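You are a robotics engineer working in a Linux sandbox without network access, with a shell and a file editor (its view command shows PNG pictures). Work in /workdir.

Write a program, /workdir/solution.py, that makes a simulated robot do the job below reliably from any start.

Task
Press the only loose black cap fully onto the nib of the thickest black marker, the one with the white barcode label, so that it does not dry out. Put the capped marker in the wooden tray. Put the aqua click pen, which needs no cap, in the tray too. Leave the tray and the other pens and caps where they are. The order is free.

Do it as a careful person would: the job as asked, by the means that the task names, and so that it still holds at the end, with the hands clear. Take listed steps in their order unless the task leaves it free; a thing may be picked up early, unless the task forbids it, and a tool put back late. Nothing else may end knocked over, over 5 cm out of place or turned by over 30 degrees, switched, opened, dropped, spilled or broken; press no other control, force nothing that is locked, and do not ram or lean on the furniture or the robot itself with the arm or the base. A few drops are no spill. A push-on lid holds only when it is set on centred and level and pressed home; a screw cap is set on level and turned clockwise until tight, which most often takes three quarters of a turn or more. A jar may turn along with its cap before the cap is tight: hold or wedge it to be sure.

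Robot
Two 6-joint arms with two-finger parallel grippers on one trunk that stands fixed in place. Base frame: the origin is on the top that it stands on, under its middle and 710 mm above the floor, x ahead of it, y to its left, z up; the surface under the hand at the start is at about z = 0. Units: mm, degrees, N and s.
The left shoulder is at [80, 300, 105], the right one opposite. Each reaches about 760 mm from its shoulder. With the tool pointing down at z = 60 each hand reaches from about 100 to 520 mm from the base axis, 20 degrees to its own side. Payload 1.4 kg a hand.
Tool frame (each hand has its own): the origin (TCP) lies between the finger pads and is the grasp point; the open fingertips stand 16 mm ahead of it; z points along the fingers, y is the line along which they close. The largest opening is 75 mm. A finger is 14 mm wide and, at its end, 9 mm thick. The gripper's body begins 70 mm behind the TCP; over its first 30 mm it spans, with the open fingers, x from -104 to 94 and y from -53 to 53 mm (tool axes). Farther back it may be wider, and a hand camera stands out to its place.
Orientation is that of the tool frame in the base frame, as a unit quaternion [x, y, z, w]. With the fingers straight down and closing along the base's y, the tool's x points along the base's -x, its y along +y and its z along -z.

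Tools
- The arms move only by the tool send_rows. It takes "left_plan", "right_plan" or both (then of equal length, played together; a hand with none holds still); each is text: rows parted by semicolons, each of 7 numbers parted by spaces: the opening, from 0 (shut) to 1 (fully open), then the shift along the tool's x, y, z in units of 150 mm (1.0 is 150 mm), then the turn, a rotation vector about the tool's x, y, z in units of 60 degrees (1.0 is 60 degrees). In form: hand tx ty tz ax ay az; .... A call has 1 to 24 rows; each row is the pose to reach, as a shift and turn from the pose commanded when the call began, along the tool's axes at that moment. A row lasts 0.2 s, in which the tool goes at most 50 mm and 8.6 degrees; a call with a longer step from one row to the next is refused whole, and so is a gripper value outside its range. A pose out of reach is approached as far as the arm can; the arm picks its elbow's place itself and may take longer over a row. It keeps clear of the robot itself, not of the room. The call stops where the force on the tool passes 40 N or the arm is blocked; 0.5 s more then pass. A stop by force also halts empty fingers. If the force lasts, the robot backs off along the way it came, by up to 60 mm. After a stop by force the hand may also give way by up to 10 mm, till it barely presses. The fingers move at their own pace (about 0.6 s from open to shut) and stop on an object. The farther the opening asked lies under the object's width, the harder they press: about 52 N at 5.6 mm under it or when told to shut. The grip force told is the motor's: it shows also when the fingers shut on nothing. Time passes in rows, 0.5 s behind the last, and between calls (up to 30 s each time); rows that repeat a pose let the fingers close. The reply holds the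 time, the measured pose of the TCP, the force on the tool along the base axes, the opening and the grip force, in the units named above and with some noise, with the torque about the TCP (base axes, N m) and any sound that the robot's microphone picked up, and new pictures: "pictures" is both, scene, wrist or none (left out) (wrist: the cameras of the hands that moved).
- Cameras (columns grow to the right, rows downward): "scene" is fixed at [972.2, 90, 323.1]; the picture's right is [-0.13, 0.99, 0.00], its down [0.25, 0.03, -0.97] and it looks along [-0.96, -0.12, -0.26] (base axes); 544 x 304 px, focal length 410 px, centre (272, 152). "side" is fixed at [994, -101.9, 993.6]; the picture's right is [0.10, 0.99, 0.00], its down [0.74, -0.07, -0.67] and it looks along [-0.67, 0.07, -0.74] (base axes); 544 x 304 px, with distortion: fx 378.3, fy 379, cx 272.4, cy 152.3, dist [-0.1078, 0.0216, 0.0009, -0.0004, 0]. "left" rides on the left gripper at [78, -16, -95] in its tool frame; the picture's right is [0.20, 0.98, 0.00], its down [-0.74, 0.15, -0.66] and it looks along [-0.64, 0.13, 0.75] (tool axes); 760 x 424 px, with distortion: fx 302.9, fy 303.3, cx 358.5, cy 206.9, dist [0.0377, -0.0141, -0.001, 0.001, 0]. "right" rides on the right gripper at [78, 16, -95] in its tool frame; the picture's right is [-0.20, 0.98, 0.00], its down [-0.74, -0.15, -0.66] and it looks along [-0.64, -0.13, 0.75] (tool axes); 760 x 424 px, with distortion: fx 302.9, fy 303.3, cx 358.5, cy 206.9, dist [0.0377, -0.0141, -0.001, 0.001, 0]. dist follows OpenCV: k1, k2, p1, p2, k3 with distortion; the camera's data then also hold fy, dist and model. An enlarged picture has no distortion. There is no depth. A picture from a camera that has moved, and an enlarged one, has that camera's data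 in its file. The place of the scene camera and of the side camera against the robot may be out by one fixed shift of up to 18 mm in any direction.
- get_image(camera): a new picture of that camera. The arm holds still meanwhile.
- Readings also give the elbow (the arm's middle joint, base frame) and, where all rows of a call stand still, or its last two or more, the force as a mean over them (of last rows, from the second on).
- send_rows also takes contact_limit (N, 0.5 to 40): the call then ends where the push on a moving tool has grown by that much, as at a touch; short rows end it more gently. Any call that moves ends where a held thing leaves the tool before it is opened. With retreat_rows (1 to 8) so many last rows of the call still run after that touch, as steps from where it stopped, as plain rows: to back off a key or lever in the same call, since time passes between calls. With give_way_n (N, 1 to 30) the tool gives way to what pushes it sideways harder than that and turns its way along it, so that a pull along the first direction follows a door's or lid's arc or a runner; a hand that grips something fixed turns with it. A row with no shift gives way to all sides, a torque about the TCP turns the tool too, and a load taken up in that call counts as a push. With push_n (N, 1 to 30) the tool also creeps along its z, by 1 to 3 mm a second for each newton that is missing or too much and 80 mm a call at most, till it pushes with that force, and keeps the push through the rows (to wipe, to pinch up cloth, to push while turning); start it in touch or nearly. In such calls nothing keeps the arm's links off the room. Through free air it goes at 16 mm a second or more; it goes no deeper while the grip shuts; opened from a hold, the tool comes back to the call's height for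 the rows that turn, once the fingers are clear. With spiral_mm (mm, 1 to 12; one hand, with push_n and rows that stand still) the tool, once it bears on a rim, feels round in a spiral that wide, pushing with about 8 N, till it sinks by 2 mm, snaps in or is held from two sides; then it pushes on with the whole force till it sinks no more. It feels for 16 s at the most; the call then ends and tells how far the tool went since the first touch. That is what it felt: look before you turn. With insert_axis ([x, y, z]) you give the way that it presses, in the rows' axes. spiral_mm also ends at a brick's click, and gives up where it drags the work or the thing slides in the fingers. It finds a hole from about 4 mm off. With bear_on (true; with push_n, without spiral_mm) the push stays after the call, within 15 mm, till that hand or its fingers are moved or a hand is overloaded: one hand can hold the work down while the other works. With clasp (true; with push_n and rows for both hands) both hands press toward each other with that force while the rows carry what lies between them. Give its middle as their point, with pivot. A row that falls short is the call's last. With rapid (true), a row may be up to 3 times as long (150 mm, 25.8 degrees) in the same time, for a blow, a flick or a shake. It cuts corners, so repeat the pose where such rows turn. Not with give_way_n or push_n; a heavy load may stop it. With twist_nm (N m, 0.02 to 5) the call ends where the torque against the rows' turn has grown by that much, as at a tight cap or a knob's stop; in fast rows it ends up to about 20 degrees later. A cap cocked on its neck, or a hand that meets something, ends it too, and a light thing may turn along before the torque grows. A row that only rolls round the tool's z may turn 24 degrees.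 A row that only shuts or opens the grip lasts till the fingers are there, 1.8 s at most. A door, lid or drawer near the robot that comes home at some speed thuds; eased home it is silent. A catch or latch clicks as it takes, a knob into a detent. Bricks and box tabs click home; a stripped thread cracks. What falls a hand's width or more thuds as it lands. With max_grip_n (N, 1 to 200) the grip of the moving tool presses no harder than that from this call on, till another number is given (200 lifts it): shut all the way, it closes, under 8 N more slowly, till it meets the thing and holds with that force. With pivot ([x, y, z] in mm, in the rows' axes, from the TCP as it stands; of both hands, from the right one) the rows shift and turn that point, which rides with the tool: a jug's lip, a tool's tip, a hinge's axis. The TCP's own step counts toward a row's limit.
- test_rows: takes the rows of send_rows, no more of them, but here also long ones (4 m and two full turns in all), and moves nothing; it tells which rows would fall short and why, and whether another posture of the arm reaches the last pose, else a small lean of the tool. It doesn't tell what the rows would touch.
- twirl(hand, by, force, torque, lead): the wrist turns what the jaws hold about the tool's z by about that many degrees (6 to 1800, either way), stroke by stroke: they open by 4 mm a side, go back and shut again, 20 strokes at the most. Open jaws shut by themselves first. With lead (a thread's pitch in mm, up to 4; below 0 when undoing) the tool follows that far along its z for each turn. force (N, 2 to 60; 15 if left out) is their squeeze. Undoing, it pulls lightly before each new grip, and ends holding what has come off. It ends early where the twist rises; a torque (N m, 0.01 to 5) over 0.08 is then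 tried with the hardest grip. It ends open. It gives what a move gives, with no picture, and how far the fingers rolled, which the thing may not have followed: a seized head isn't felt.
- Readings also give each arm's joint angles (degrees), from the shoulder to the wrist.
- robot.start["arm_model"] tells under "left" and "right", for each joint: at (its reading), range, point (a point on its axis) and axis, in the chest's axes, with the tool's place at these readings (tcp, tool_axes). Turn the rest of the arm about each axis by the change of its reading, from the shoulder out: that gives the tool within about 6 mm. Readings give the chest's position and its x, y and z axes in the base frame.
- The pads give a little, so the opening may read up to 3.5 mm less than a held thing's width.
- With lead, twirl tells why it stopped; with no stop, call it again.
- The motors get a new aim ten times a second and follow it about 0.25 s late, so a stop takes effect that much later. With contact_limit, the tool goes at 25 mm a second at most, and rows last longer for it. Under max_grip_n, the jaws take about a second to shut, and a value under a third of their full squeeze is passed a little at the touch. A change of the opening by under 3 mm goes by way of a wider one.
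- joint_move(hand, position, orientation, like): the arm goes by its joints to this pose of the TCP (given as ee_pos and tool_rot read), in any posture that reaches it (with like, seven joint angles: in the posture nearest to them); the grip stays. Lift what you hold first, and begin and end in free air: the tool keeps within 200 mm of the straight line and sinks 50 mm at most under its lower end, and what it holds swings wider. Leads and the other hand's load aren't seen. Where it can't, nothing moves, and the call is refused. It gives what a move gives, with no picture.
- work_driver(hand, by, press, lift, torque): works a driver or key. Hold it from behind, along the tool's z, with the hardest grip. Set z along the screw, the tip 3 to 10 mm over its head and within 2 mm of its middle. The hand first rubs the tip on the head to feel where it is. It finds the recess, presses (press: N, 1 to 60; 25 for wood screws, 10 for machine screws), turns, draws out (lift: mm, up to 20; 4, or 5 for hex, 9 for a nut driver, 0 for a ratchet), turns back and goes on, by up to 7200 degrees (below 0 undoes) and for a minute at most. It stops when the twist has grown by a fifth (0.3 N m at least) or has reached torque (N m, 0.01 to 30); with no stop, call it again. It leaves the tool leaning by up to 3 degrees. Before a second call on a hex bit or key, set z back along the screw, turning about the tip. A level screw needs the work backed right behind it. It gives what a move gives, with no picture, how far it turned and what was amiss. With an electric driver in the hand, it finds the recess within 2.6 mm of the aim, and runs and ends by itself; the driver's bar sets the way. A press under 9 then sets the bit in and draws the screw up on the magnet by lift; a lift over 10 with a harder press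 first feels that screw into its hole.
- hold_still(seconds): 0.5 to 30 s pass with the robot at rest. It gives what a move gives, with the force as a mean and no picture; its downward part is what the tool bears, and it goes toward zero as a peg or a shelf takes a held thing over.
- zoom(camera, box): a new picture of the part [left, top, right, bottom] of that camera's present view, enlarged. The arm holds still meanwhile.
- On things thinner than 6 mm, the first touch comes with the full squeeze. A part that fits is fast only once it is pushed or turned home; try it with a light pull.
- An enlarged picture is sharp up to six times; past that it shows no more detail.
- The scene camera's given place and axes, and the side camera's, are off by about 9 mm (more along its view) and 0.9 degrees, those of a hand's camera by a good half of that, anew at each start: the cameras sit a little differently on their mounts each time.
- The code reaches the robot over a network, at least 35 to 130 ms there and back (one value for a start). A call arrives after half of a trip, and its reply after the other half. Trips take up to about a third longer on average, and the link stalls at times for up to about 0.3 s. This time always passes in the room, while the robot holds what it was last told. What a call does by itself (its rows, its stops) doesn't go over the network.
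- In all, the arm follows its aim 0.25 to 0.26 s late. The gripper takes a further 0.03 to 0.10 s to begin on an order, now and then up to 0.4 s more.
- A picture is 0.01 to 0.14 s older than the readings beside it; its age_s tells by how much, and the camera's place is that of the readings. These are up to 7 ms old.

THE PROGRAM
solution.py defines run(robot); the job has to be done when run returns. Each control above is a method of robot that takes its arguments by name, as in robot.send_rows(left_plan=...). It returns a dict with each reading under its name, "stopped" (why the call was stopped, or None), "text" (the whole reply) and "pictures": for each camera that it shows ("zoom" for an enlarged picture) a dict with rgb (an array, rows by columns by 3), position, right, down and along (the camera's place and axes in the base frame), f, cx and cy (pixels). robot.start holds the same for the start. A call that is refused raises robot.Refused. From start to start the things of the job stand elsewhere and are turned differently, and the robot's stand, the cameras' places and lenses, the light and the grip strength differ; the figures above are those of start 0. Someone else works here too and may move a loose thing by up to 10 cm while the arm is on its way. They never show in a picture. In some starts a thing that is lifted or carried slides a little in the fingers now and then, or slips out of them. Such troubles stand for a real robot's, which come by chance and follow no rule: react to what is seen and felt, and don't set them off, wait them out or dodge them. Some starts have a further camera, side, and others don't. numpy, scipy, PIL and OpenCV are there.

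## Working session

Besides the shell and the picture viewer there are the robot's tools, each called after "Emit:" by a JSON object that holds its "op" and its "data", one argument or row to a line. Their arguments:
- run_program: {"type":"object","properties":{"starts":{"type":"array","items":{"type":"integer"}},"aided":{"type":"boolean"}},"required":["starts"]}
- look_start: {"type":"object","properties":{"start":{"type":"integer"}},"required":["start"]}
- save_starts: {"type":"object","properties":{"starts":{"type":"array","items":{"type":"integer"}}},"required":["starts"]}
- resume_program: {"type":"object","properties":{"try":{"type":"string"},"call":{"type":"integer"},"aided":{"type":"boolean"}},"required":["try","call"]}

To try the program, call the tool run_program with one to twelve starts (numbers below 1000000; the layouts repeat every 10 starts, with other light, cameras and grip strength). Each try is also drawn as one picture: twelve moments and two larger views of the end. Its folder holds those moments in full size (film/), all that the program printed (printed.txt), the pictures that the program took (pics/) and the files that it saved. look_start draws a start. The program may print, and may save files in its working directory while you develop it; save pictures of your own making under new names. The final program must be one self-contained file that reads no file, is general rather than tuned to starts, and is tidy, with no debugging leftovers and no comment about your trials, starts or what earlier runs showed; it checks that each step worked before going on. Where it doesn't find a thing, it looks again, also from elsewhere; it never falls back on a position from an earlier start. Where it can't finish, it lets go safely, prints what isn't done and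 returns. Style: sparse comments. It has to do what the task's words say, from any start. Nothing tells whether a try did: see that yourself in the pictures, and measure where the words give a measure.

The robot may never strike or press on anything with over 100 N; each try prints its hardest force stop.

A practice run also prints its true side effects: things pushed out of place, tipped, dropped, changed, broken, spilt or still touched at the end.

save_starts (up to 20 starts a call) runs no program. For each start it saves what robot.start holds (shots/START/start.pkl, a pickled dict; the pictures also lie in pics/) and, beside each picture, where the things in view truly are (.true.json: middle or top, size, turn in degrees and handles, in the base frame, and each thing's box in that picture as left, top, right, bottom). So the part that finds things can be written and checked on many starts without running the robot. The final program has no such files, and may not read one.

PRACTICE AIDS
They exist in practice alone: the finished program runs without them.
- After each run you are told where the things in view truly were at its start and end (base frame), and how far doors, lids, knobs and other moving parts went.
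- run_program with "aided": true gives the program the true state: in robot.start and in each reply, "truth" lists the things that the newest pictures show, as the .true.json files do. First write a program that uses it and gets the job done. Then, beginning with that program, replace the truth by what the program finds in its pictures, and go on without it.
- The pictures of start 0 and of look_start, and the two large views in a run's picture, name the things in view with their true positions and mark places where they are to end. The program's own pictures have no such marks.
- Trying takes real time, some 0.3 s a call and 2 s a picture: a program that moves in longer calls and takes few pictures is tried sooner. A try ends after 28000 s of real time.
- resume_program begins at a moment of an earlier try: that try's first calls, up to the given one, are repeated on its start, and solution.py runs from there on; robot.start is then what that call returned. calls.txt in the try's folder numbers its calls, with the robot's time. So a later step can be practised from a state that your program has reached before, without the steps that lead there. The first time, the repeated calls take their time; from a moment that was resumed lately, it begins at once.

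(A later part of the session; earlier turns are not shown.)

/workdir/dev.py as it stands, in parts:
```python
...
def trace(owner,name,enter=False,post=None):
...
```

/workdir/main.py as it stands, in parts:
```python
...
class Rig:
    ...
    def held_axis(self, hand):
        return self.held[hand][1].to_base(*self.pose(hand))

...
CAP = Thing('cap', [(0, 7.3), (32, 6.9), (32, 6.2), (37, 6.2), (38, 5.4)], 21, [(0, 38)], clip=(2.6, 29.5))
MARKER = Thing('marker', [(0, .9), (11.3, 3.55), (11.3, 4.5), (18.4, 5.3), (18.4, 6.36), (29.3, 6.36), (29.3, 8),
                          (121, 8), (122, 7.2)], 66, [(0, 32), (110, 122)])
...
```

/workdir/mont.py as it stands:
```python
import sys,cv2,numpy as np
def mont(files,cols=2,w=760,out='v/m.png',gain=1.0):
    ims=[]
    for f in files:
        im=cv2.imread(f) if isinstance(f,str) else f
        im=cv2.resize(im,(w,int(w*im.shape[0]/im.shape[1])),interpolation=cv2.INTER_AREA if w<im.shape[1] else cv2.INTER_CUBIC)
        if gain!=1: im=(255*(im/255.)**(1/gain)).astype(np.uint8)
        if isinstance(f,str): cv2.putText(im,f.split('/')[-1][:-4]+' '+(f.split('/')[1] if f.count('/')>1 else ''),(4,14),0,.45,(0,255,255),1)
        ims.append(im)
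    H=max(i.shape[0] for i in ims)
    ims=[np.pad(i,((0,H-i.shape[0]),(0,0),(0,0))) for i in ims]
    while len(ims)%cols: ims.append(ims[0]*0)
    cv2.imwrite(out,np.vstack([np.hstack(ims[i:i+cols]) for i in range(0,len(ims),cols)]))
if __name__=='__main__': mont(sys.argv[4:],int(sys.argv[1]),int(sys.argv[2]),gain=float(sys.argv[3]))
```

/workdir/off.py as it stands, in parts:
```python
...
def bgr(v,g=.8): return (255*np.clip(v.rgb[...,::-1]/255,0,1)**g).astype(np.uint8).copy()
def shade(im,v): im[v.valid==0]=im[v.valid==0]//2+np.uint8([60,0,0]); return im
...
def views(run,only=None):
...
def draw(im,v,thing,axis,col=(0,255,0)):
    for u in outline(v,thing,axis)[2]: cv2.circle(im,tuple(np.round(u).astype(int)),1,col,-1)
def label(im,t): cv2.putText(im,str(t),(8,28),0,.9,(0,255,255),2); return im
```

Emit:
{"op": "run_program", "data": {
  "starts": [10,11,12,13,14,16,17,18,19]
}}

```text
start 10: the program ran to its end; ended at 284 s after 201 calls; force stops 0; side effects: none; picture: runs/012_start10/film.png
truly, at the start (base frame, mm): thick black marker middle [180.0, 169.0, 8.0], turned -180.0 degrees; wooden pen tray middle [220.0, -214.0, 12.0], turned 99.0 degrees; aqua click pen middle [460.0, 64.0, 5.0], turned -160.0 degrees; black brush pen middle [373.0, 284.0, 5.0], turned -98.0 degrees; black double marker middle [367.0, 272.0, 5.0], turned -99.0 degrees; pen holder middle [477.0, 376.0, 51.0], turned -83.0 degrees; peach gel pen middle [346.0, 265.0, 5.0], turned -99.0 degrees; black sign pen middle [357.0, 239.0, 5.0], turned -99.0 degrees; grey twin-tip pen middle [337.0, 256.0, 4.0], turned -100.0 degrees; olive gel pen middle [333.0, 329.0, 4.0], turned -94.0 degrees; grey rollerball pen middle [334.0, 365.0, 5.0], turned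 -92.0 degrees; phone stand middle [452.0, -423.0, 37.0], turned -114.0 degrees; charcoal pencil guard middle [369.0, 143.0, 4.0], turned -88.0 degrees; frosted gel pen middle [300.0, 181.0, 4.0], turned -97.0 degrees; long red twin marker cap middle [362.0, 134.0, 5.0], turned -88.0 degrees; long grey twin marker cap middle [363.0, 127.0, 12.0], turned -88.0 degrees
truly, at the end (base frame, mm): thick black marker middle [234.0, -209.0, 13.0], turned -170.0 degrees; wooden pen tray middle [220.0, -214.0, 12.0], turned 99.0 degrees; aqua click pen middle [200.0, -216.0, 11.0], turned -170.0 degrees; thick marker cap middle [242.0, -257.0, 14.0], turned 10.0 degrees; grey twin-tip pen middle [337.0, 256.0, 4.0], turned -100.0 degrees; peach gel pen middle [346.0, 265.0, 5.0], turned -99.0 degrees; black sign pen middle [357.0, 239.0, 5.0], turned -99.0 degrees; black double marker middle [367.0, 272.0, 5.0], turned -99.0 degrees; olive gel pen middle [333.0, 329.0, 4.0], turned -94.0 degrees; black brush pen middle [373.0, 284.0, 5.0], turned -98.0 degrees; frosted gel pen middle [300.0, 181.0, 4.0], turned -97.0 degrees; grey rollerball pen middle [334.0, 365.0, 5.0], turned -92.0 degrees; white gel pen middle [286.0, 156.0, 4.0], turned -90.0 degrees; black charcoal pencil middle [308.0, 141.0, 4.0], turned -88.0 degrees; grey twin marker middle [324.0, 126.0, 11.0], turned -88.0 degrees; red twin marker middle [323.0, 132.0, 5.0], turned -88.0 degrees
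truly, parts that move: broad pen nib turns from 0 (shut) to 2 (open) degrees: 0 at the start, 0 to 0 on the way, 0 at the end; pen tip slides from 0 (shut) to 4 (open) mm: 0 at the start, 0 to 0 on the way, 0 at the end; pen button slides from 0 (shut) to 5 (open) mm: -0 at the start, -0 to -0 on the way, -0 at the end
Setback: the tray is not where it was
Setback: the tray is not where it was
Done: the capped marker and the aqua pen lie in the tray.

start 11: the program ran to its end; ended at 279 s after 185 calls; force stops 0; side effects: none; picture: runs/012_start11/film.png
truly, at the start (base frame, mm): thick black marker middle [180.0, 219.0, 8.0], turned -180.0 degrees; wooden pen tray middle [239.0, -195.0, 12.0], turned 136.0 degrees; aqua click pen middle [460.0, 114.0, 5.0], turned -160.0 degrees; black double marker middle [367.0, 322.0, 5.0], turned -99.0 degrees; black brush pen middle [373.0, 334.0, 5.0], turned -98.0 degrees; black sign pen middle [357.0, 289.0, 5.0], turned -99.0 degrees; peach gel pen middle [346.0, 315.0, 5.0], turned -99.0 degrees; phone stand middle [452.0, -373.0, 37.0], turned -114.0 degrees; grey twin-tip pen middle [337.0, 306.0, 4.0], turned -100.0 degrees; long double marker cap middle [302.0, 333.0, 6.0], turned 81.0 degrees; white gel pen cap middle [340.0, 206.0, 4.0], turned -90.0 degrees; charcoal pencil guard middle [369.0, 193.0, 4.0], turned -88.0 degrees; olive gel pen middle [333.0, 379.0, 4.0], turned -94.0 degrees; long grey twin marker cap middle [363.0, 177.0, 12.0], turned -88.0 degrees; long red twin marker cap middle [362.0, 184.0, 5.0], turned -88.0 degrees; pen holder middle [477.0, 426.0, 51.0], turned -83.0 degrees
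truly, at the end (base frame, mm): thick black marker middle [346.0, -60.0, 8.0], turned -129.0 degrees; wooden pen tray middle [239.0, -195.0, 12.0], turned 136.0 degrees; aqua click pen middle [460.0, 114.0, 5.0], turned -160.0 degrees; frosted gel pen middle [300.0, 231.0, 4.0], turned -97.0 degrees; broad pen nib middle [276.0, 316.0, 4.0], turned to 0.0 degrees (shut 0.0, open 2.0); grey twin-tip pen middle [337.0, 306.0, 4.0], turned -100.0 degrees; black sign pen middle [357.0, 289.0, 5.0], turned -99.0 degrees; long double marker cap middle [302.0, 333.0, 6.0], turned 81.0 degrees; white gel pen middle [287.0, 206.0, 4.0], turned -90.0 degrees; peach gel pen middle [346.0, 315.0, 5.0], turned -99.0 degrees; black charcoal pencil middle [308.0, 191.0, 4.0], turned -88.0 degrees; white gel pen cap middle [340.0, 206.0, 4.0], turned -90.0 degrees; grey twin marker middle [324.0, 176.0, 11.0], turned -88.0 degrees; black double marker middle [367.0, 322.0, 5.0], turned -99.0 degrees; red twin marker middle [323.0, 182.0, 5.0], turned -88.0 degrees; short grey twin marker cap middle [260.0, 174.0, 11.0], turned 92.0 degrees
truly, parts that move: broad pen nib turns from 0 (shut) to 2 (open) degrees: 0 at the start, 0 to 0 on the way, 0 at the end; pen tip slides from 0 (shut) to 4 (open) mm: 0 at the start, 0 to 0 on the way, 0 at the end; pen button slides from 0 (shut) to 5 (open) mm: -0 at the start, -0 to -0 on the way, -0 at the end
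Setback: the marker slipped from the left hand
Setback: cap and nib are not seen well
Setback: cap and nib are not seen well
Setback: cap and nib are not seen well
Setback: cap and nib are not seen well
Setback: cap and nib are not seen well
Setback: cap and nib are not seen well
Setback: cap and nib are not seen well
Setback: cap and nib are not seen well
Setback: cap and nib are not seen well
Setback: cap and nib are not seen well
Setback: cap and nib are not seen well
Not done: the marker is not capped; the capped marker is not in the tray; the aqua pen is not in the tray

start 12: the program ran to its end; ended at 420 s after 266 calls; force stops 0; side effects: none; picture: runs/012_start12/film.png
truly, at the start (base frame, mm): thick black marker middle [180.0, 169.0, 8.0], turned -180.0 degrees; wooden pen tray middle [260.0, -250.0, 12.0], turned -73.0 degrees; aqua click pen middle [460.0, 64.0, 5.0], turned -160.0 degrees; black brush pen middle [373.0, 284.0, 5.0], turned -98.0 degrees; black double marker middle [367.0, 272.0, 5.0], turned -99.0 degrees; pen holder middle [477.0, 376.0, 51.0], turned -83.0 degrees; peach gel pen middle [346.0, 265.0, 5.0], turned -99.0 degrees; black sign pen middle [357.0, 239.0, 5.0], turned -99.0 degrees; grey twin-tip pen middle [337.0, 256.0, 4.0], turned -100.0 degrees; olive gel pen middle [333.0, 329.0, 4.0], turned -94.0 degrees; long double marker cap middle [302.0, 283.0, 6.0], turned 81.0 degrees; grey rollerball pen middle [334.0, 365.0, 5.0], turned -92.0 degrees; phone stand middle [452.0, -423.0, 37.0], turned -114.0 degrees; white gel pen cap middle [340.0, 156.0, 4.0], turned -90.0 degrees; frosted gel pen middle [300.0, 181.0, 4.0], turned -97.0 degrees; charcoal pencil guard middle [369.0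, 143.0, 4.0], turned -88.0 degrees
truly, at the end (base frame, mm): thick black marker middle [273.0, -250.0, 13.0], turned -163.0 degrees; wooden pen tray middle [260.0, -250.0, 12.0], turned -73.0 degrees; aqua click pen middle [205.0, -108.0, 5.0], turned -91.0 degrees; thick marker cap middle [287.0, -297.0, 14.0], turned -163.0 degrees; long double marker cap middle [302.0, 283.0, 6.0], turned 81.0 degrees; grey twin-tip pen middle [337.0, 256.0, 4.0], turned -100.0 degrees; peach gel pen middle [346.0, 265.0, 5.0], turned -99.0 degrees; black sign pen middle [357.0, 239.0, 5.0], turned -99.0 degrees; black double marker middle [367.0, 272.0, 5.0], turned -99.0 degrees; olive gel pen middle [333.0, 329.0, 4.0], turned -94.0 degrees; black brush pen middle [373.0, 284.0, 5.0], turned -98.0 degrees; frosted gel pen middle [300.0, 181.0, 4.0], turned -97.0 degrees; grey rollerball pen middle [334.0, 365.0, 5.0], turned -92.0 degrees; white gel pen middle [286.0, 156.0, 4.0], turned -90.0 degrees; white gel pen cap middle [340.0, 156.0, 4.0], turned -90.0 degrees; black charcoal pencil middle [308.0, 141.0, 4.0], turned -88.0 degrees
truly, parts that move: broad pen nib turns from 0 (shut) to 2 (open) degrees: 0 at the start, 0 to 0 on the way, 0 at the end; pen button slides from 0 (shut) to 5 (open) mm: -0 at the start, -0 to -0 on the way, -0 at the end
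Setback: the marker slipped from the left hand
Setback: the tray is not where it was
Setback: the tray is not where it was
Setback: the tray is not where it was
Setback: the tray is not where it was
Setback: the tray is not where it was
Setback: the tray is not where it was
Setback: the tray is not where it was
Setback: the tray is not where it was
Setback: the tray is not where it was
Setback: the tray is not where it was
Setback: the tray is not where it was
Not done: the aqua pen is not in the tray

start 13: the program ran to its end; ended at 1243 s after 1061 calls; force stops 0; side effects: none; picture: runs/012_start13/film.png
truly, at the start (base frame, mm): thick black marker middle [130.0, 169.0, 8.0], turned -180.0 degrees; wooden pen tray middle [387.0, -165.0, 12.0], turned -32.0 degrees; aqua click pen middle [410.0, 64.0, 5.0], turned -160.0 degrees; pen holder middle [427.0, 376.0, 51.0], turned -83.0 degrees; black brush pen middle [323.0, 284.0, 5.0], turned -98.0 degrees; black double marker middle [317.0, 272.0, 5.0], turned -99.0 degrees; phone stand middle [402.0, -423.0, 37.0], turned -114.0 degrees; peach gel pen middle [296.0, 265.0, 5.0], turned -99.0 degrees; black sign pen middle [307.0, 239.0, 5.0], turned -99.0 degrees; grey twin-tip pen middle [287.0, 256.0, 4.0], turned -100.0 degrees; olive gel pen middle [283.0, 329.0, 4.0], turned -94.0 degrees; grey rollerball pen middle [284.0, 365.0, 5.0], turned -92.0 degrees; long double marker cap middle [252.0, 283.0, 6.0], turned 81.0 degrees; pen button middle [391.0, 117.0, 4.0], slid to -0.0 (shut 0.0, open 5.0); long red twin marker cap middle [312.0, 134.0, 5.0], turned -88.0 degrees; long grey twin marker cap middle [313.0, 127.0, 12.0], turned -88.0 degrees
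truly, at the end (base frame, mm): thick black marker middle [130.0, 169.0, 8.0], turned -180.0 degrees; wooden pen tray middle [387.0, -165.0, 12.0], turned -32.0 degrees; aqua click pen middle [410.0, 64.0, 5.0], turned -160.0 degrees; peach gel pen middle [296.0, 265.0, 5.0], turned -99.0 degrees; black double marker middle [317.0, 272.0, 5.0], turned -99.0 degrees; grey twin-tip pen middle [287.0, 256.0, 4.0], turned -100.0 degrees; black brush pen middle [323.0, 284.0, 5.0], turned -98.0 degrees; black sign pen middle [307.0, 239.0, 5.0], turned -99.0 degrees; long double marker cap middle [252.0, 283.0, 6.0], turned 81.0 degrees; olive gel pen middle [283.0, 329.0, 4.0], turned -94.0 degrees; broad pen nib middle [226.0, 266.0, 4.0], turned to 0.0 degrees (shut 0.0, open 2.0); grey rollerball pen middle [284.0, 365.0, 5.0], turned -92.0 degrees; frosted gel pen middle [250.0, 181.0, 4.0], turned -97.0 degrees; white gel pen cap middle [290.0, 156.0, 4.0], turned -90.0 degrees; white gel pen middle [236.0, 156.0, 4.0], turned -90.0 degrees; charcoal pencil guard middle [319.0, 143.0, 4.0], turned -88.0 degrees
truly, parts that move: pen button slides from 0 (shut) to 5 (open) mm: -0 at the start, -0 to -0 on the way, -0 at the end; broad pen nib turns from 0 (shut) to 2 (open) degrees: 0 at the start, 0 to 0 on the way, 0 at the end
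Setback: the marker could not be picked up
Setback: the marker could not be picked up
Setback: the marker could not be picked up
Setback: the marker could not be picked up
Setback: the marker could not be picked up
Setback: the marker could not be picked up
Setback: the marker could not be picked up
Setback: the marker could not be picked up
Setback: the marker could not be picked up
Setback: the marker could not be picked up
Setback: the marker could not be picked up
Setback: the marker could not be picked up
Not done: the marker is not capped; the capped marker is not in the tray; the aqua pen is not in the tray

start 14: the program ran to its end; ended at 241 s after 178 calls; force stops 0; side effects: none; picture: runs/012_start14/film.png
truly, at the start (base frame, mm): thick black marker middle [180.0, 119.0, 8.0], turned -180.0 degrees; wooden pen tray middle [256.0, -290.0, 12.0], turned 112.0 degrees; aqua click pen middle [460.0, 14.0, 5.0], turned -160.0 degrees; pen holder middle [477.0, 326.0, 51.0], turned -83.0 degrees; black brush pen middle [373.0, 234.0, 5.0], turned -98.0 degrees; grey rollerball pen middle [334.0, 315.0, 5.0], turned -92.0 degrees; olive gel pen middle [333.0, 279.0, 4.0], turned -94.0 degrees; black double marker middle [367.0, 222.0, 5.0], turned -99.0 degrees; peach gel pen middle [346.0, 215.0, 5.0], turned -99.0 degrees; grey twin-tip pen middle [337.0, 206.0, 4.0], turned -100.0 degrees; long double marker cap middle [302.0, 233.0, 6.0], turned 81.0 degrees; black sign pen middle [357.0, 189.0, 5.0], turned -99.0 degrees; phone stand middle [452.0, -473.0, 37.0], turned -114.0 degrees; frosted gel pen middle [300.0, 131.0, 4.0], turned -97.0 degrees; charcoal pencil guard middle [369.0, 93.0, 4.0], turned -88.0 degrees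; long red twin marker cap middle [362.0, 84.0, 5.0], turned -88.0 degrees
truly, at the end (base frame, mm): thick black marker middle [266.0, -278.0, 13.0], turned -158.0 degrees; wooden pen tray middle [256.0, -290.0, 12.0], turned 112.0 degrees; aqua click pen middle [225.0, -303.0, 9.0], turned 22.0 degrees; thick marker cap middle [285.0, -323.0, 14.0], turned -157.0 degrees; long double marker cap middle [302.0, 233.0, 6.0], turned 81.0 degrees; olive gel pen middle [333.0, 279.0, 4.0], turned -94.0 degrees; peach gel pen middle [346.0, 215.0, 5.0], turned -99.0 degrees; grey twin-tip pen middle [337.0, 206.0, 4.0], turned -100.0 degrees; pen button middle [204.0, -251.0, 10.0], slid to -0.0 (shut 0.0, open 5.0); black double marker middle [367.0, 222.0, 5.0], turned -99.0 degrees; black brush pen middle [373.0, 234.0, 5.0], turned -98.0 degrees; black sign pen middle [357.0, 189.0, 5.0], turned -99.0 degrees; frosted gel pen middle [300.0, 131.0, 4.0], turned -97.0 degrees; white gel pen middle [286.0, 106.0, 4.0], turned -90.0 degrees; pen holder middle [477.0, 326.0, 51.0], turned -83.0 degrees; black charcoal pencil middle [308.0, 91.0, 4.0], turned -88.0 degrees
truly, parts that move: broad pen nib turns from 0 (shut) to 2 (open) degrees: 0 at the start, 0 to 0 on the way, 0 at the end; pen button slides from 0 (shut) to 5 (open) mm: -0 at the start, -0 to -0 on the way, -0 at the end
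Setback: cap and nib are not seen well
Done: the capped marker and the aqua pen lie in the tray.

start 16: the program ran to its end; ended at 384 s after 280 calls; force stops 0; side effects: none; picture: runs/012_start16/film.png
truly, at the start (base frame, mm): thick black marker middle [180.0, 169.0, 8.0], turned -180.0 degrees; wooden pen tray middle [391.0, -208.0, 12.0], turned 14.0 degrees; aqua click pen middle [460.0, 64.0, 5.0], turned -160.0 degrees; black brush pen middle [373.0, 284.0, 5.0], turned -98.0 degrees; black double marker middle [367.0, 272.0, 5.0], turned -99.0 degrees; pen holder middle [477.0, 376.0, 51.0], turned -83.0 degrees; peach gel pen middle [346.0, 265.0, 5.0], turned -99.0 degrees; black sign pen middle [357.0, 239.0, 5.0], turned -99.0 degrees; grey twin-tip pen middle [337.0, 256.0, 4.0], turned -100.0 degrees; olive gel pen middle [333.0, 329.0, 4.0], turned -94.0 degrees; long double marker cap middle [302.0, 283.0, 6.0], turned 81.0 degrees; grey rollerball pen middle [334.0, 365.0, 5.0], turned -92.0 degrees; phone stand middle [452.0, -423.0, 37.0], turned -114.0 degrees; frosted gel pen middle [300.0, 181.0, 4.0], turned -97.0 degrees; long red twin marker cap middle [362.0, 134.0, 5.0], turned -88.0 degrees; long grey twin marker cap middle [363.0, 127.0, 12.0], turned -88.0 degrees
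truly, at the end (base frame, mm): thick black marker middle [398.0, -192.0, 13.0], turned -97.0 degrees; wooden pen tray middle [391.0, -208.0, 12.0], turned 14.0 degrees; aqua click pen middle [393.0, -230.0, 9.0], turned -76.0 degrees; long double marker cap middle [302.0, 283.0, 6.0], turned 81.0 degrees; grey twin-tip pen middle [337.0, 256.0, 4.0], turned -100.0 degrees; peach gel pen middle [346.0, 265.0, 5.0], turned -99.0 degrees; black sign pen middle [357.0, 239.0, 5.0], turned -99.0 degrees; black double marker middle [367.0, 272.0, 5.0], turned -99.0 degrees; olive gel pen middle [333.0, 329.0, 4.0], turned -94.0 degrees; thick marker cap middle [351.0, -203.0, 13.0], turned -76.0 degrees; black brush pen middle [373.0, 284.0, 5.0], turned -98.0 degrees; frosted gel pen middle [300.0, 181.0, 4.0], turned -97.0 degrees; grey rollerball pen middle [334.0, 365.0, 5.0], turned -92.0 degrees; white gel pen middle [286.0, 156.0, 4.0], turned -90.0 degrees; white gel pen cap middle [340.0, 156.0, 4.0], turned -90.0 degrees; black charcoal pencil middle [308.0, 141.0, 4.0], turned -88.0 degrees
truly, parts that move: broad pen nib turns from 0 (shut) to 2 (open) degrees: 0 at the start, 0 to 0 on the way, 0 at the end; pen button slides from 0 (shut) to 5 (open) mm: -0 at the start, -0 to -0 on the way, -0 at the end; pen tip slides from 0 (shut) to 4 (open) mm: 0 at the start, 0 to 0 on the way, 0 at the end
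Setback: the cap slipped from the right hand
Setback: cap and nib are not seen well
Setback: cap and nib are not seen well
Setback: cap and nib are not seen well
Setback: cap and nib are not seen well
Setback: the capped marker slipped from the left hand
Done: the capped marker and the aqua pen lie in the tray.

start 17: the program crashed; ended at 241 s after 167 calls; force stops 0; side effects: big marker/cap is still touched; picture: runs/012_start17/film.png
truly, at the start (base frame, mm): thick black marker middle [180.0, 169.0, 8.0], turned -180.0 degrees; wooden pen tray middle [293.0, -252.0, 12.0], turned -123.0 degrees; aqua click pen middle [460.0, 64.0, 5.0], turned -160.0 degrees; black brush pen middle [373.0, 284.0, 5.0], turned -98.0 degrees; black double marker middle [367.0, 272.0, 5.0], turned -99.0 degrees; pen holder middle [477.0, 376.0, 51.0], turned -83.0 degrees; peach gel pen middle [346.0, 265.0, 5.0], turned -99.0 degrees; black sign pen middle [357.0, 239.0, 5.0], turned -99.0 degrees; grey twin-tip pen middle [337.0, 256.0, 4.0], turned -100.0 degrees; olive gel pen middle [333.0, 329.0, 4.0], turned -94.0 degrees; long double marker cap middle [302.0, 283.0, 6.0], turned 81.0 degrees; grey rollerball pen middle [334.0, 365.0, 5.0], turned -92.0 degrees; phone stand middle [452.0, -423.0, 37.0], turned -114.0 degrees; white gel pen cap middle [340.0, 156.0, 4.0], turned -90.0 degrees; frosted gel pen middle [300.0, 181.0, 4.0], turned -97.0 degrees; charcoal pencil guard middle [369.0, 143.0, 4.0], turned -88.0 degrees
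truly, at the end (base frame, mm): thick black marker middle [86.0, -23.0, 9.0], turned -163.0 degrees; wooden pen tray middle [293.0, -252.0, 12.0], turned -123.0 degrees; aqua click pen middle [460.0, 64.0, 5.0], turned -160.0 degrees; thick marker cap middle [225.0, -28.0, 53.0], turned 78.0 degrees; rollerball cap middle [304.0, 8.0, 5.0], turned 12.0 degrees; clipped twin-tip pen cap middle [313.0, 22.0, 5.0], turned -158.0 degrees; short black twin marker cap middle [258.0, 82.0, 4.0], turned 90.0 degrees; short fine liner cap middle [256.0, 101.0, 4.0], turned 90.0 degrees; black gel pen middle [298.0, 92.0, 4.0], turned -90.0 degrees; frosted gel pen cap middle [369.0, -13.0, 4.0], turned -102.0 degrees; black twin marker middle [322.0, 82.0, 4.0], turned -90.0 degrees; peach gel pen cap middle [357.0, 44.0, 5.0], turned -170.0 degrees; blue gel pen middle [290.0, 114.0, 9.0], turned -89.0 degrees; short grey twin marker cap middle [260.0, 124.0, 11.0], turned 92.0 degrees; black fine liner middle [321.0, 101.0, 4.0], turned -90.0 degrees; red gel pen middle [293.0, 120.0, 4.0], turned -88.0 degrees
truly, parts that move: broad pen nib turns from 0 (shut) to 2 (open) degrees: 0 at the start, 0 to 0 on the way, 0 at the end
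Setback: cap and nib are not seen well
Setback: cap and nib are not seen well
Setback: the cap is not held well
Setback: cap and nib are not seen well
Setback: cap and nib are not seen well
Setback: cap and nib are not seen well
Setback: cap and nib are not seen well
Setback: cap and nib are not seen well
Setback: cap and nib are not seen well
Setback: cap and nib are not seen well
Setback: cap and nib are not seen well
Setback: the marker slipped from the left hand
Traceback (most recent call last):
  File "solution.py", line 1445, in run
    try: _run(robot)
         ~~~~^^^^^^^
  File "solution.py", line 1373, in run
    job.finish()
    ~~~~~~~~~~^^
  File "solution.py", line 1400, in g
    try: r=f(*a,**k)
           ~^^^^^^^^
  File "solution.py", line 1355, in finish
    self.lay_aside(hand)
    ~~~~~~~~~~~~~~^^^^^^
  File "solution.py", line 1400, in g
    try: r=f(*a,**k)
           ~^^^^^^^^
  File "solution.py", line 1170, in lay_aside
    rig.travel(hand, at_height(p, CARRY_HEIGHT), R)
    ~~~~~~~~~~^^^^^^^^^^^^^^^^^^^^^^^^^^^^^^^^^^^^^
  File "solution.py", line 247, in travel
    self.make_room(OTHER[hand], swept.reshape(-1, 4))
    ~~~~~~~~~~~~~~^^^^^^^^^^^^^^^^^^^^^^^^^^^^^^^^^^^
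  File "solution.py", line 260, in make_room
    self.play({hand: arm.sweep(start, goal)[0]})
    ~~~~~~~~~^^^^^^^^^^^^^^^^^^^^^^^^^^^^^^^^^^^
  File "solution.py", line 214, in play
    raise Setback(self.state['stopped'])
<run_path>.Setback: stopped in row 2 (left hand): the held thing left the tool; the commanded pose is now the measured one

start 18: the program ran to its end; ended at 243 s after 197 calls; force stops 0; side effects: none; picture: runs/012_start18/film.png
truly, at the start (base frame, mm): thick black marker middle [180.0, 169.0, 8.0], turned -180.0 degrees; wooden pen tray middle [425.0, -163.0, 12.0], turned -156.0 degrees; aqua click pen middle [460.0, 64.0, 5.0], turned -160.0 degrees; black brush pen middle [373.0, 284.0, 5.0], turned -98.0 degrees; black double marker middle [367.0, 272.0, 5.0], turned -99.0 degrees; pen holder middle [477.0, 376.0, 51.0], turned -83.0 degrees; peach gel pen middle [346.0, 265.0, 5.0], turned -99.0 degrees; black sign pen middle [357.0, 239.0, 5.0], turned -99.0 degrees; grey twin-tip pen middle [337.0, 256.0, 4.0], turned -100.0 degrees; olive gel pen middle [333.0, 329.0, 4.0], turned -94.0 degrees; long double marker cap middle [302.0, 283.0, 6.0], turned 81.0 degrees; grey rollerball pen middle [334.0, 365.0, 5.0], turned -92.0 degrees; phone stand middle [452.0, -423.0, 37.0], turned -114.0 degrees; white gel pen cap middle [340.0, 156.0, 4.0], turned -90.0 degrees; charcoal pencil guard middle [369.0, 143.0, 4.0], turned -88.0 degrees; frosted gel pen middle [300.0, 181.0, 4.0], turned -97.0 degrees
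truly, at the end (base frame, mm): thick black marker middle [429.0, -173.0, 14.0], turned 115.0 degrees; wooden pen tray middle [425.0, -163.0, 12.0], turned -156.0 degrees; aqua click pen middle [419.0, -142.0, 9.0], turned -67.0 degrees; long double marker cap middle [302.0, 283.0, 6.0], turned 81.0 degrees; grey twin-tip pen middle [337.0, 256.0, 4.0], turned -100.0 degrees; peach gel pen middle [346.0, 265.0, 5.0], turned -99.0 degrees; black sign pen middle [357.0, 239.0, 5.0], turned -99.0 degrees; black double marker middle [367.0, 272.0, 5.0], turned -99.0 degrees; olive gel pen middle [333.0, 329.0, 4.0], turned -94.0 degrees; black brush pen middle [373.0, 284.0, 5.0], turned -98.0 degrees; frosted gel pen middle [300.0, 181.0, 4.0], turned -97.0 degrees; white gel pen middle [286.0, 156.0, 4.0], turned -90.0 degrees; white gel pen cap middle [340.0, 156.0, 4.0], turned -90.0 degrees; black charcoal pencil middle [308.0, 141.0, 4.0], turned -88.0 degrees; grey twin marker middle [324.0, 126.0, 11.0], turned -88.0 degrees; red twin marker middle [323.0, 132.0, 5.0], turned -88.0 degrees
truly, parts that move: broad pen nib turns from 0 (shut) to 2 (open) degrees: 0 at the start, 0 to 0 on the way, 0 at the end; pen button slides from 0 (shut) to 5 (open) mm: -0 at the start, -0 to -0 on the way, -0 at the end; pen tip slides from 0 (shut) to 4 (open) mm: 0 at the start, 0 to 0 on the way, 0 at the end
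Setback: the tray has moved out of reach
Done: the capped marker and the aqua pen lie in the tray.

start 19: the program ran to its end; ended at 2610 s after 1679 calls; force stops 0; side effects: none; picture: runs/012_start19/film.png
truly, at the start (base frame, mm): thick black marker middle [180.0, 169.0, 8.0], turned -180.0 degrees; wooden pen tray middle [428.0, -146.0, 12.0], turned -10.0 degrees; aqua click pen middle [460.0, 64.0, 5.0], turned -160.0 degrees; black brush pen middle [373.0, 284.0, 5.0], turned -98.0 degrees; black double marker middle [367.0, 272.0, 5.0], turned -99.0 degrees; pen holder middle [477.0, 376.0, 51.0], turned -83.0 degrees; peach gel pen middle [346.0, 265.0, 5.0], turned -99.0 degrees; black sign pen middle [357.0, 239.0, 5.0], turned -99.0 degrees; grey twin-tip pen middle [337.0, 256.0, 4.0], turned -100.0 degrees; olive gel pen middle [333.0, 329.0, 4.0], turned -94.0 degrees; long double marker cap middle [302.0, 283.0, 6.0], turned 81.0 degrees; grey rollerball pen middle [334.0, 365.0, 5.0], turned -92.0 degrees; phone stand middle [452.0, -423.0, 37.0], turned -114.0 degrees; white gel pen cap middle [340.0, 156.0, 4.0], turned -90.0 degrees; frosted gel pen middle [300.0, 181.0, 4.0], turned -97.0 degrees; charcoal pencil guard middle [369.0, 143.0, 4.0], turned -88.0 degrees
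truly, at the end (base frame, mm): thick black marker middle [186.0, -20.0, 8.0], turned 176.0 degrees; wooden pen tray middle [428.0, -146.0, 12.0], turned -10.0 degrees; aqua click pen middle [460.0, 64.0, 5.0], turned -160.0 degrees; long double marker cap middle [302.0, 283.0, 6.0], turned 81.0 degrees; grey twin-tip pen middle [337.0, 256.0, 4.0], turned -100.0 degrees; peach gel pen middle [346.0, 265.0, 5.0], turned -99.0 degrees; black sign pen middle [357.0, 239.0, 5.0], turned -99.0 degrees; black double marker middle [367.0, 272.0, 5.0], turned -99.0 degrees; olive gel pen middle [333.0, 329.0, 4.0], turned -94.0 degrees; black brush pen middle [373.0, 284.0, 5.0], turned -98.0 degrees; frosted gel pen middle [300.0, 181.0, 4.0], turned -97.0 degrees; grey rollerball pen middle [334.0, 365.0, 5.0], turned -92.0 degrees; thick marker cap middle [246.0, -153.0, 19.0], turned -139.0 degrees; white gel pen middle [286.0, 156.0, 4.0], turned -90.0 degrees; white gel pen cap middle [340.0, 156.0, 4.0], turned -90.0 degrees; black charcoal pencil middle [308.0, 141.0, 4.0], turned -88.0 degrees
truly, parts that move: broad pen nib turns from 0 (shut) to 2 (open) degrees: 0 at the start, 0 to 0 on the way, 0 at the end; pen button slides from 0 (shut) to 5 (open) mm: -0 at the start, -0 to -0 on the way, -0 at the end
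Setback: the cap slipped from the right hand
Setback: the cap is not found
Setback: row 1 steps farther than a row can; nothing moved
Setback: row 1 steps farther than a row can; nothing moved
Setback: the cap is not found
Setback: the cap is not found
Setback: the cap is not found
Setback: row 1 steps farther than a row can; nothing moved
Setback: row 1 steps farther than a row can; nothing moved
Setback: the cap is not found
Setback: the cap is not found
Setback: the cap is not found
Not done: the marker is not capped; the capped marker is not in the tray; the aqua pen is not in the tray
```

```bash
cd /workdir; cat > tr.sh <<'E'
#!/bin/sh
# tr.sh run grep-pattern [first last]
grep -v -E ' (sightings|match) ' runs/$1*/trace.txt | grep -E "${2:-.}" | cut -c1-${W:-150} | sed -n "${3:-1},${4:-60}p"
E
chmod +x tr.sh; ./tr.sh 012_start11 . 1 70
```

```text
    0 c0   p0   > survey 
   43 c23  p6   > put_cap_on 0
   43 c23  p6    > find cap ..
   50 c28  p8     examine cap Ax([220  -1  14] az177 el0)
   50 c28  p8    find  -> Ax([220  -1  14] az177 el0)
   50 c28  p8    > pick cap right [-1.  -0.  -0.3] 0
   54 c31  p9     look_down Ax([218  -4  14] az177 el0)
   56 c33  p10    look_down Ax([218  -4  15] az177 el0)
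   59 c35  p10    touch_down 0.9 z=24.7 F=[-1.0, -0.2, 1.0]
   60 c36  p10    grip right 0 gap 15.6 f 51
   61 c37  p10   pick  -> True
   61 c37  p10   > find marker ..
   64 c41  p12    examine marker Ax([175 172   4] az88 el0)
   64 c41  p12   find  -> Ax([175 172   4] az88 el0)
   64 c41  p12   > pick marker left [ 1.   0.  -0.2] 0
   69 c43  p12    TEXT ["left hand out of reach, approached as far as the arm can: row 3 (row 3: the arm would meet the robot's body; short by 15.0 mm
   70 c44  p13    look_down Ax([178 171   7] az90 el0)
   74 c46  p14    look_down Ax([179 172   7] az89 el0)
   79 c48  p14    touch_down 1.2 z=16.6 F=[1.4, 0.2, 0.8]
   80 c49  p14    grip left 0 gap 15.1 f 51
   81 c50  p14   pick  -> True
   81 c50  p14   capping_line 0 -> Ax([ 380 -120   67] az160 el0)
   88 c53  p15   see_cap True Ax([21 -1 12] az-180 el-11)
   89 c55  p15   TEXT ['stopped in row 8 (left hand): the held thing left the tool; the commanded pose is now the measured one']
   91 c55  p15  !! Setback: the marker slipped from the left hand
   91 c55  p15  > recover the marker slipped from the left hand
   91 c55  p15  > put_cap_on 1
   91 c55  p15   > find marker ..
   94 c58  p16    examine marker None
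  112 c70  p21    examine marker Ax([199 149   5] az100 el0)
  112 c70  p21   find  -> Ax([199 149   5] az100 el0)
  112 c70  p21   > pick marker left [ 1.   0.  -0.2] 0
  117 c73  p22    look_down Ax([206 152   6] az101 el0)
  119 c75  p23    look_down Ax([207 151   6] az100 el0)
  123 c77  p23    touch_down 1.7 z=15.9 F=[-0.6, -0.2, 1.4]
  124 c78  p23    grip left 0 gap 15.1 f 51
  125 c79  p23   pick  -> True
  125 c79  p23   capping_line 1 -> Ax([350 -60  67] az150 el0)
  126 c81  p24   see_cap True Ax([21 -1 12] az-180 el-12)
  132 c85  p25   see_nib False depth -0.4 off [-0.  42.2  0.1] ang 0.2
  137 c86  p25  !! Setback: cap and nib are not seen well
  137 c86  p25  > recover cap and nib are not seen well
  137 c86  p25  > put_cap_on 2
  137 c86  p25   capping_line 2 -> Ax([410 -90  67] az170 el0)
  138 c88  p26   see_cap True Ax([22 -1 10] az180 el-10)
  143 c93  p27   see_nib False depth 0.9 off [ 0.3 40.3 -1.5] ang 0.8
  147 c94  p27  !! Setback: cap and nib are not seen well
  147 c94  p27  > recover cap and nib are not seen well
  147 c94  p27  > put_cap_on 3
  147 c94  p27   capping_line 3 -> Ax([365 -60  67] az160 el0)
  148 c96  p28   see_cap True Ax([22 -1 10] az-180 el-10)
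  154 c101 p29   see_nib False depth -3.0 off [-0.1 36.4 -0. ] ang 0.3
  158 c102 p29  !! Setback: cap and nib are not seen well
  158 c102 p29  > recover cap and nib are not seen well
  158 c102 p29  > put_cap_on 4
  158 c102 p29   capping_line 4 -> Ax([350 -60  67] az150 el0)
  159 c104 p30   see_cap True Ax([22 -1 10] az-180 el-10)
  164 c109 p31   see_nib False depth -2.3 off [ 0.2 35.5 -1.8] ang 0.4
  167 c110 p31  !! Setback: cap and nib are not seen well
  167 c110 p31  > recover cap and nib are not seen well
  167 c110 p31  > put_cap_on 5
  167 c110 p31   capping_line 5 -> Ax([395 -75  67] az170 el0)
  169 c112 p32   see_cap True Ax([22 -1 10] az-180 el-10)
  174 c117 p33   see_nib False depth -0.5 off [-0.1 36.5 -0.4] ang 0.2
  178 c118 p33  !! Setback: cap and nib are not seen well
  178 c118 p33  > recover cap and nib are not seen well
  178 c118 p33  > put_cap_on 6
  178 c118 p33   capping_line 6 -> Ax([365 -60  67] az160 el0)
  179 c120 p34   see_cap True Ax([22 -1 10] az-180 el-10)
  184 c125 p35   see_nib False depth -2.4 off [ 0.2 36.7 -1.9] ang 0.9
```

```bash
cd /workdir; for s in 14 16 17; do echo == $s; ./tr.sh 012_start$s 'see_|!!|capping|TEXT' 1 26; done
```

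```text
== 14
   74 c51  p15   capping_line 0 -> Ax([200 -60  67] az160 el0)
   81 c54  p16   see_cap True Ax([20  0 11] az-179 el-15)
   87 c58  p17   see_nib False depth -2.1 off [-0.5 38.6 -0. ] ang 0.4
   90 c59  p17  !! Setback: cap and nib are not seen well
   90 c59  p17   capping_line 1 -> Ax([200 -60  67] az150 el0)
   91 c61  p18   see_cap True Ax([20 -1 11] az179 el-14)
   96 c66  p19   see_nib True depth -1.2 off [  3.6  33.3 -12.4] ang 5.8
  100 c68  p20   see_cap True Ax([20 -1 12] az179 el-16)
  100 c68  p20   see_nib True depth -12.9 off [ 1.2  1.  -4.3] ang 0.8
  101 c70  p21   see_cap True Ax([20  0 11] az-179 el-15)
  101 c70  p21   see_nib True depth -3.9 off [-0.  -3.3  0.3] ang 2.9
  102 c72  p22   see_cap True Ax([20 -1 12] az179 el-15)
  102 c72  p22   see_nib True depth -1.1 off [ 0.3  1.4 -0.9] ang 2.8
  104 c74  p23   see_cap True Ax([20 -1 11] az179 el-15)
  104 c74  p23   see_nib True depth -3.8 off [-0.3  0.3  1. ] ang 0.9
  105 c76  p24   see_cap True Ax([20 -1 12] az179 el-15)
  105 c76  p24   see_nib True depth -3.7 off [ 0.2  0.1 -0.5] ang 1.0
  118 c91  p31    TEXT ['heard: snap']
  241 c178 p52  !! Done: the capped marker and the aqua pen lie in the tray.
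== 16
   65 c39  p10     TEXT ['stopped in row 3 (right hand): the held thing left the tool; the commanded pose is now the measured one']
   66 c39  p10  !! Setback: the cap slipped from the right hand
  140 c91  p24   capping_line 1 -> Ax([215 -90  67] az150 el0)
  146 c94  p25   see_cap True Ax([21  0 11] az-179 el-14)
  152 c98  p26   see_nib False depth -1.6 off [-0.6 35.5 -0.3] ang 0.4
  156 c99  p26  !! Setback: cap and nib are not seen well
  156 c99  p26   capping_line 2 -> Ax([ 245 -105   67] az170 el0)
  157 c101 p27   see_cap True Ax([23  1  6] az-180 el-13)
  162 c106 p28   see_nib False depth 0.9 off [-0.3 38.   0.1] ang 0.9
  166 c107 p28  !! Setback: cap and nib are not seen well
  166 c107 p28   capping_line 3 -> Ax([ 230 -105   67] az160 el0)
  168 c110 p29   see_cap True Ax([23  1  6] az-180 el-14)
  173 c115 p30   see_nib False depth -3.8 off [ 0.1 37.7 -1.5] ang 0.5
  176 c116 p30  !! Setback: cap and nib are not seen well
  176 c116 p30   capping_line 4 -> Ax([215 -90  67] az150 el0)
  178 c119 p31   see_cap True Ax([23  1  6] az-179 el-13)
  183 c124 p32   see_nib False depth -4.5 off [-0.4 38.   0.2] ang 0.4
  185 c125 p32  !! Setback: cap and nib are not seen well
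  185 c125 p32   capping_line 5 -> Ax([ 245 -105   67] az170 el0)
  188 c128 p33   see_cap True Ax([23  1  6] az-180 el-13)
  193 c133 p34   see_nib True depth -6.3 off [  3.1  33.  -13.7] ang 0.7
  197 c135 p35   see_cap True Ax([23  1  6] az-180 el-14)
  197 c135 p35   see_nib True depth -12.0 off [ 0.   3.3 -0.2] ang 2.7
  198 c137 p36   see_cap True Ax([23  1  6] az-180 el-14)
  198 c137 p36   see_nib True depth -4.6 off [-1.3 -1.1  5. ] ang 2.6
  200 c139 p37   see_cap True Ax([23  1  6] az-180 el-14)
== 17
   83 c52  p14   capping_line 0 -> Ax([215 -90  67] az160 el0)
   90 c55  p15   see_cap True Ax([22  0 12] az-179 el-15)
   96 c59  p16   see_nib False depth -2.3 off [-0.1 36.1 -1.1] ang 0.5
   99 c60  p16  !! Setback: cap and nib are not seen well
   99 c60  p16   capping_line 1 -> Ax([215 -90  67] az150 el0)
  100 c62  p17   see_cap True Ax([22  0 12] az-180 el-15)
  106 c67  p18   see_nib False depth -1.7 off [-0.4 37.8  0.4] ang 0.6
  108 c68  p18  !! Setback: cap and nib are not seen well
  108 c68  p18   capping_line 2 -> Ax([200 -30  67] az170 el0)
  110 c71  p19   see_cap False Ax([22  0 12] az-180 el-15)
  125 c78  p19  !! Setback: the cap is not held well
  144 c92  p23   capping_line 3 -> Ax([215 -90  67] az160 el0)
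  149 c94  p24   see_cap True Ax([22  0 12] az-180 el-14)
  154 c99  p25   see_nib False depth -0.5 off [ 0.7 40.4 -3. ] ang 0.4
  158 c100 p25  !! Setback: cap and nib are not seen well
  158 c100 p25   capping_line 4 -> Ax([215 -90  67] az150 el0)
  159 c102 p26   see_cap True Ax([22  0 12] az180 el-15)
  164 c107 p27   see_nib False depth -0.5 off [ 0.1 33.5 -0.3] ang 0.4
  168 c108 p27  !! Setback: cap and nib are not seen well
  168 c108 p27   capping_line 5 -> Ax([200 -30  67] az170 el0)
  169 c110 p28   see_cap True Ax([22  1 12] az-179 el-15)
  174 c115 p29   see_nib False depth -3.1 off [-1.3 36.6  1.9] ang 0.3
  177 c116 p29  !! Setback: cap and nib are not seen well
  177 c116 p29   capping_line 6 -> Ax([215 -90  67] az160 el0)
  178 c118 p30   see_cap True Ax([22  0 12] az180 el-15)
  183 c123 p31   see_nib False depth -2.2 off [ 0.3 39.9 -1.2] ang 1.5
```

```bash
cd /workdir; cat > t9.py <<'E'
from off import *
ims=[]
for r,ks in [('11',[25,27,29]),('14',[17,19]),('16',[26,28,34]),('17',[16,18,19,25])]:
    V=views('012_start'+r,ks)
    for k in ks:
        v=V[k-1]; im=shade(bgr(v,.6),v)
        if v.rig.held['left']: draw(im,v,MARKER,v.rig.held_axis('left'),(0,0,255))
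        draw(im,v,CAP,v.rig.held_axis('right'),(0,255,0))
        ims.append(label(im,r+'/%d'%k))
mont(ims,3,640)
E
python3 t9.py
```

```text
(no output)
```

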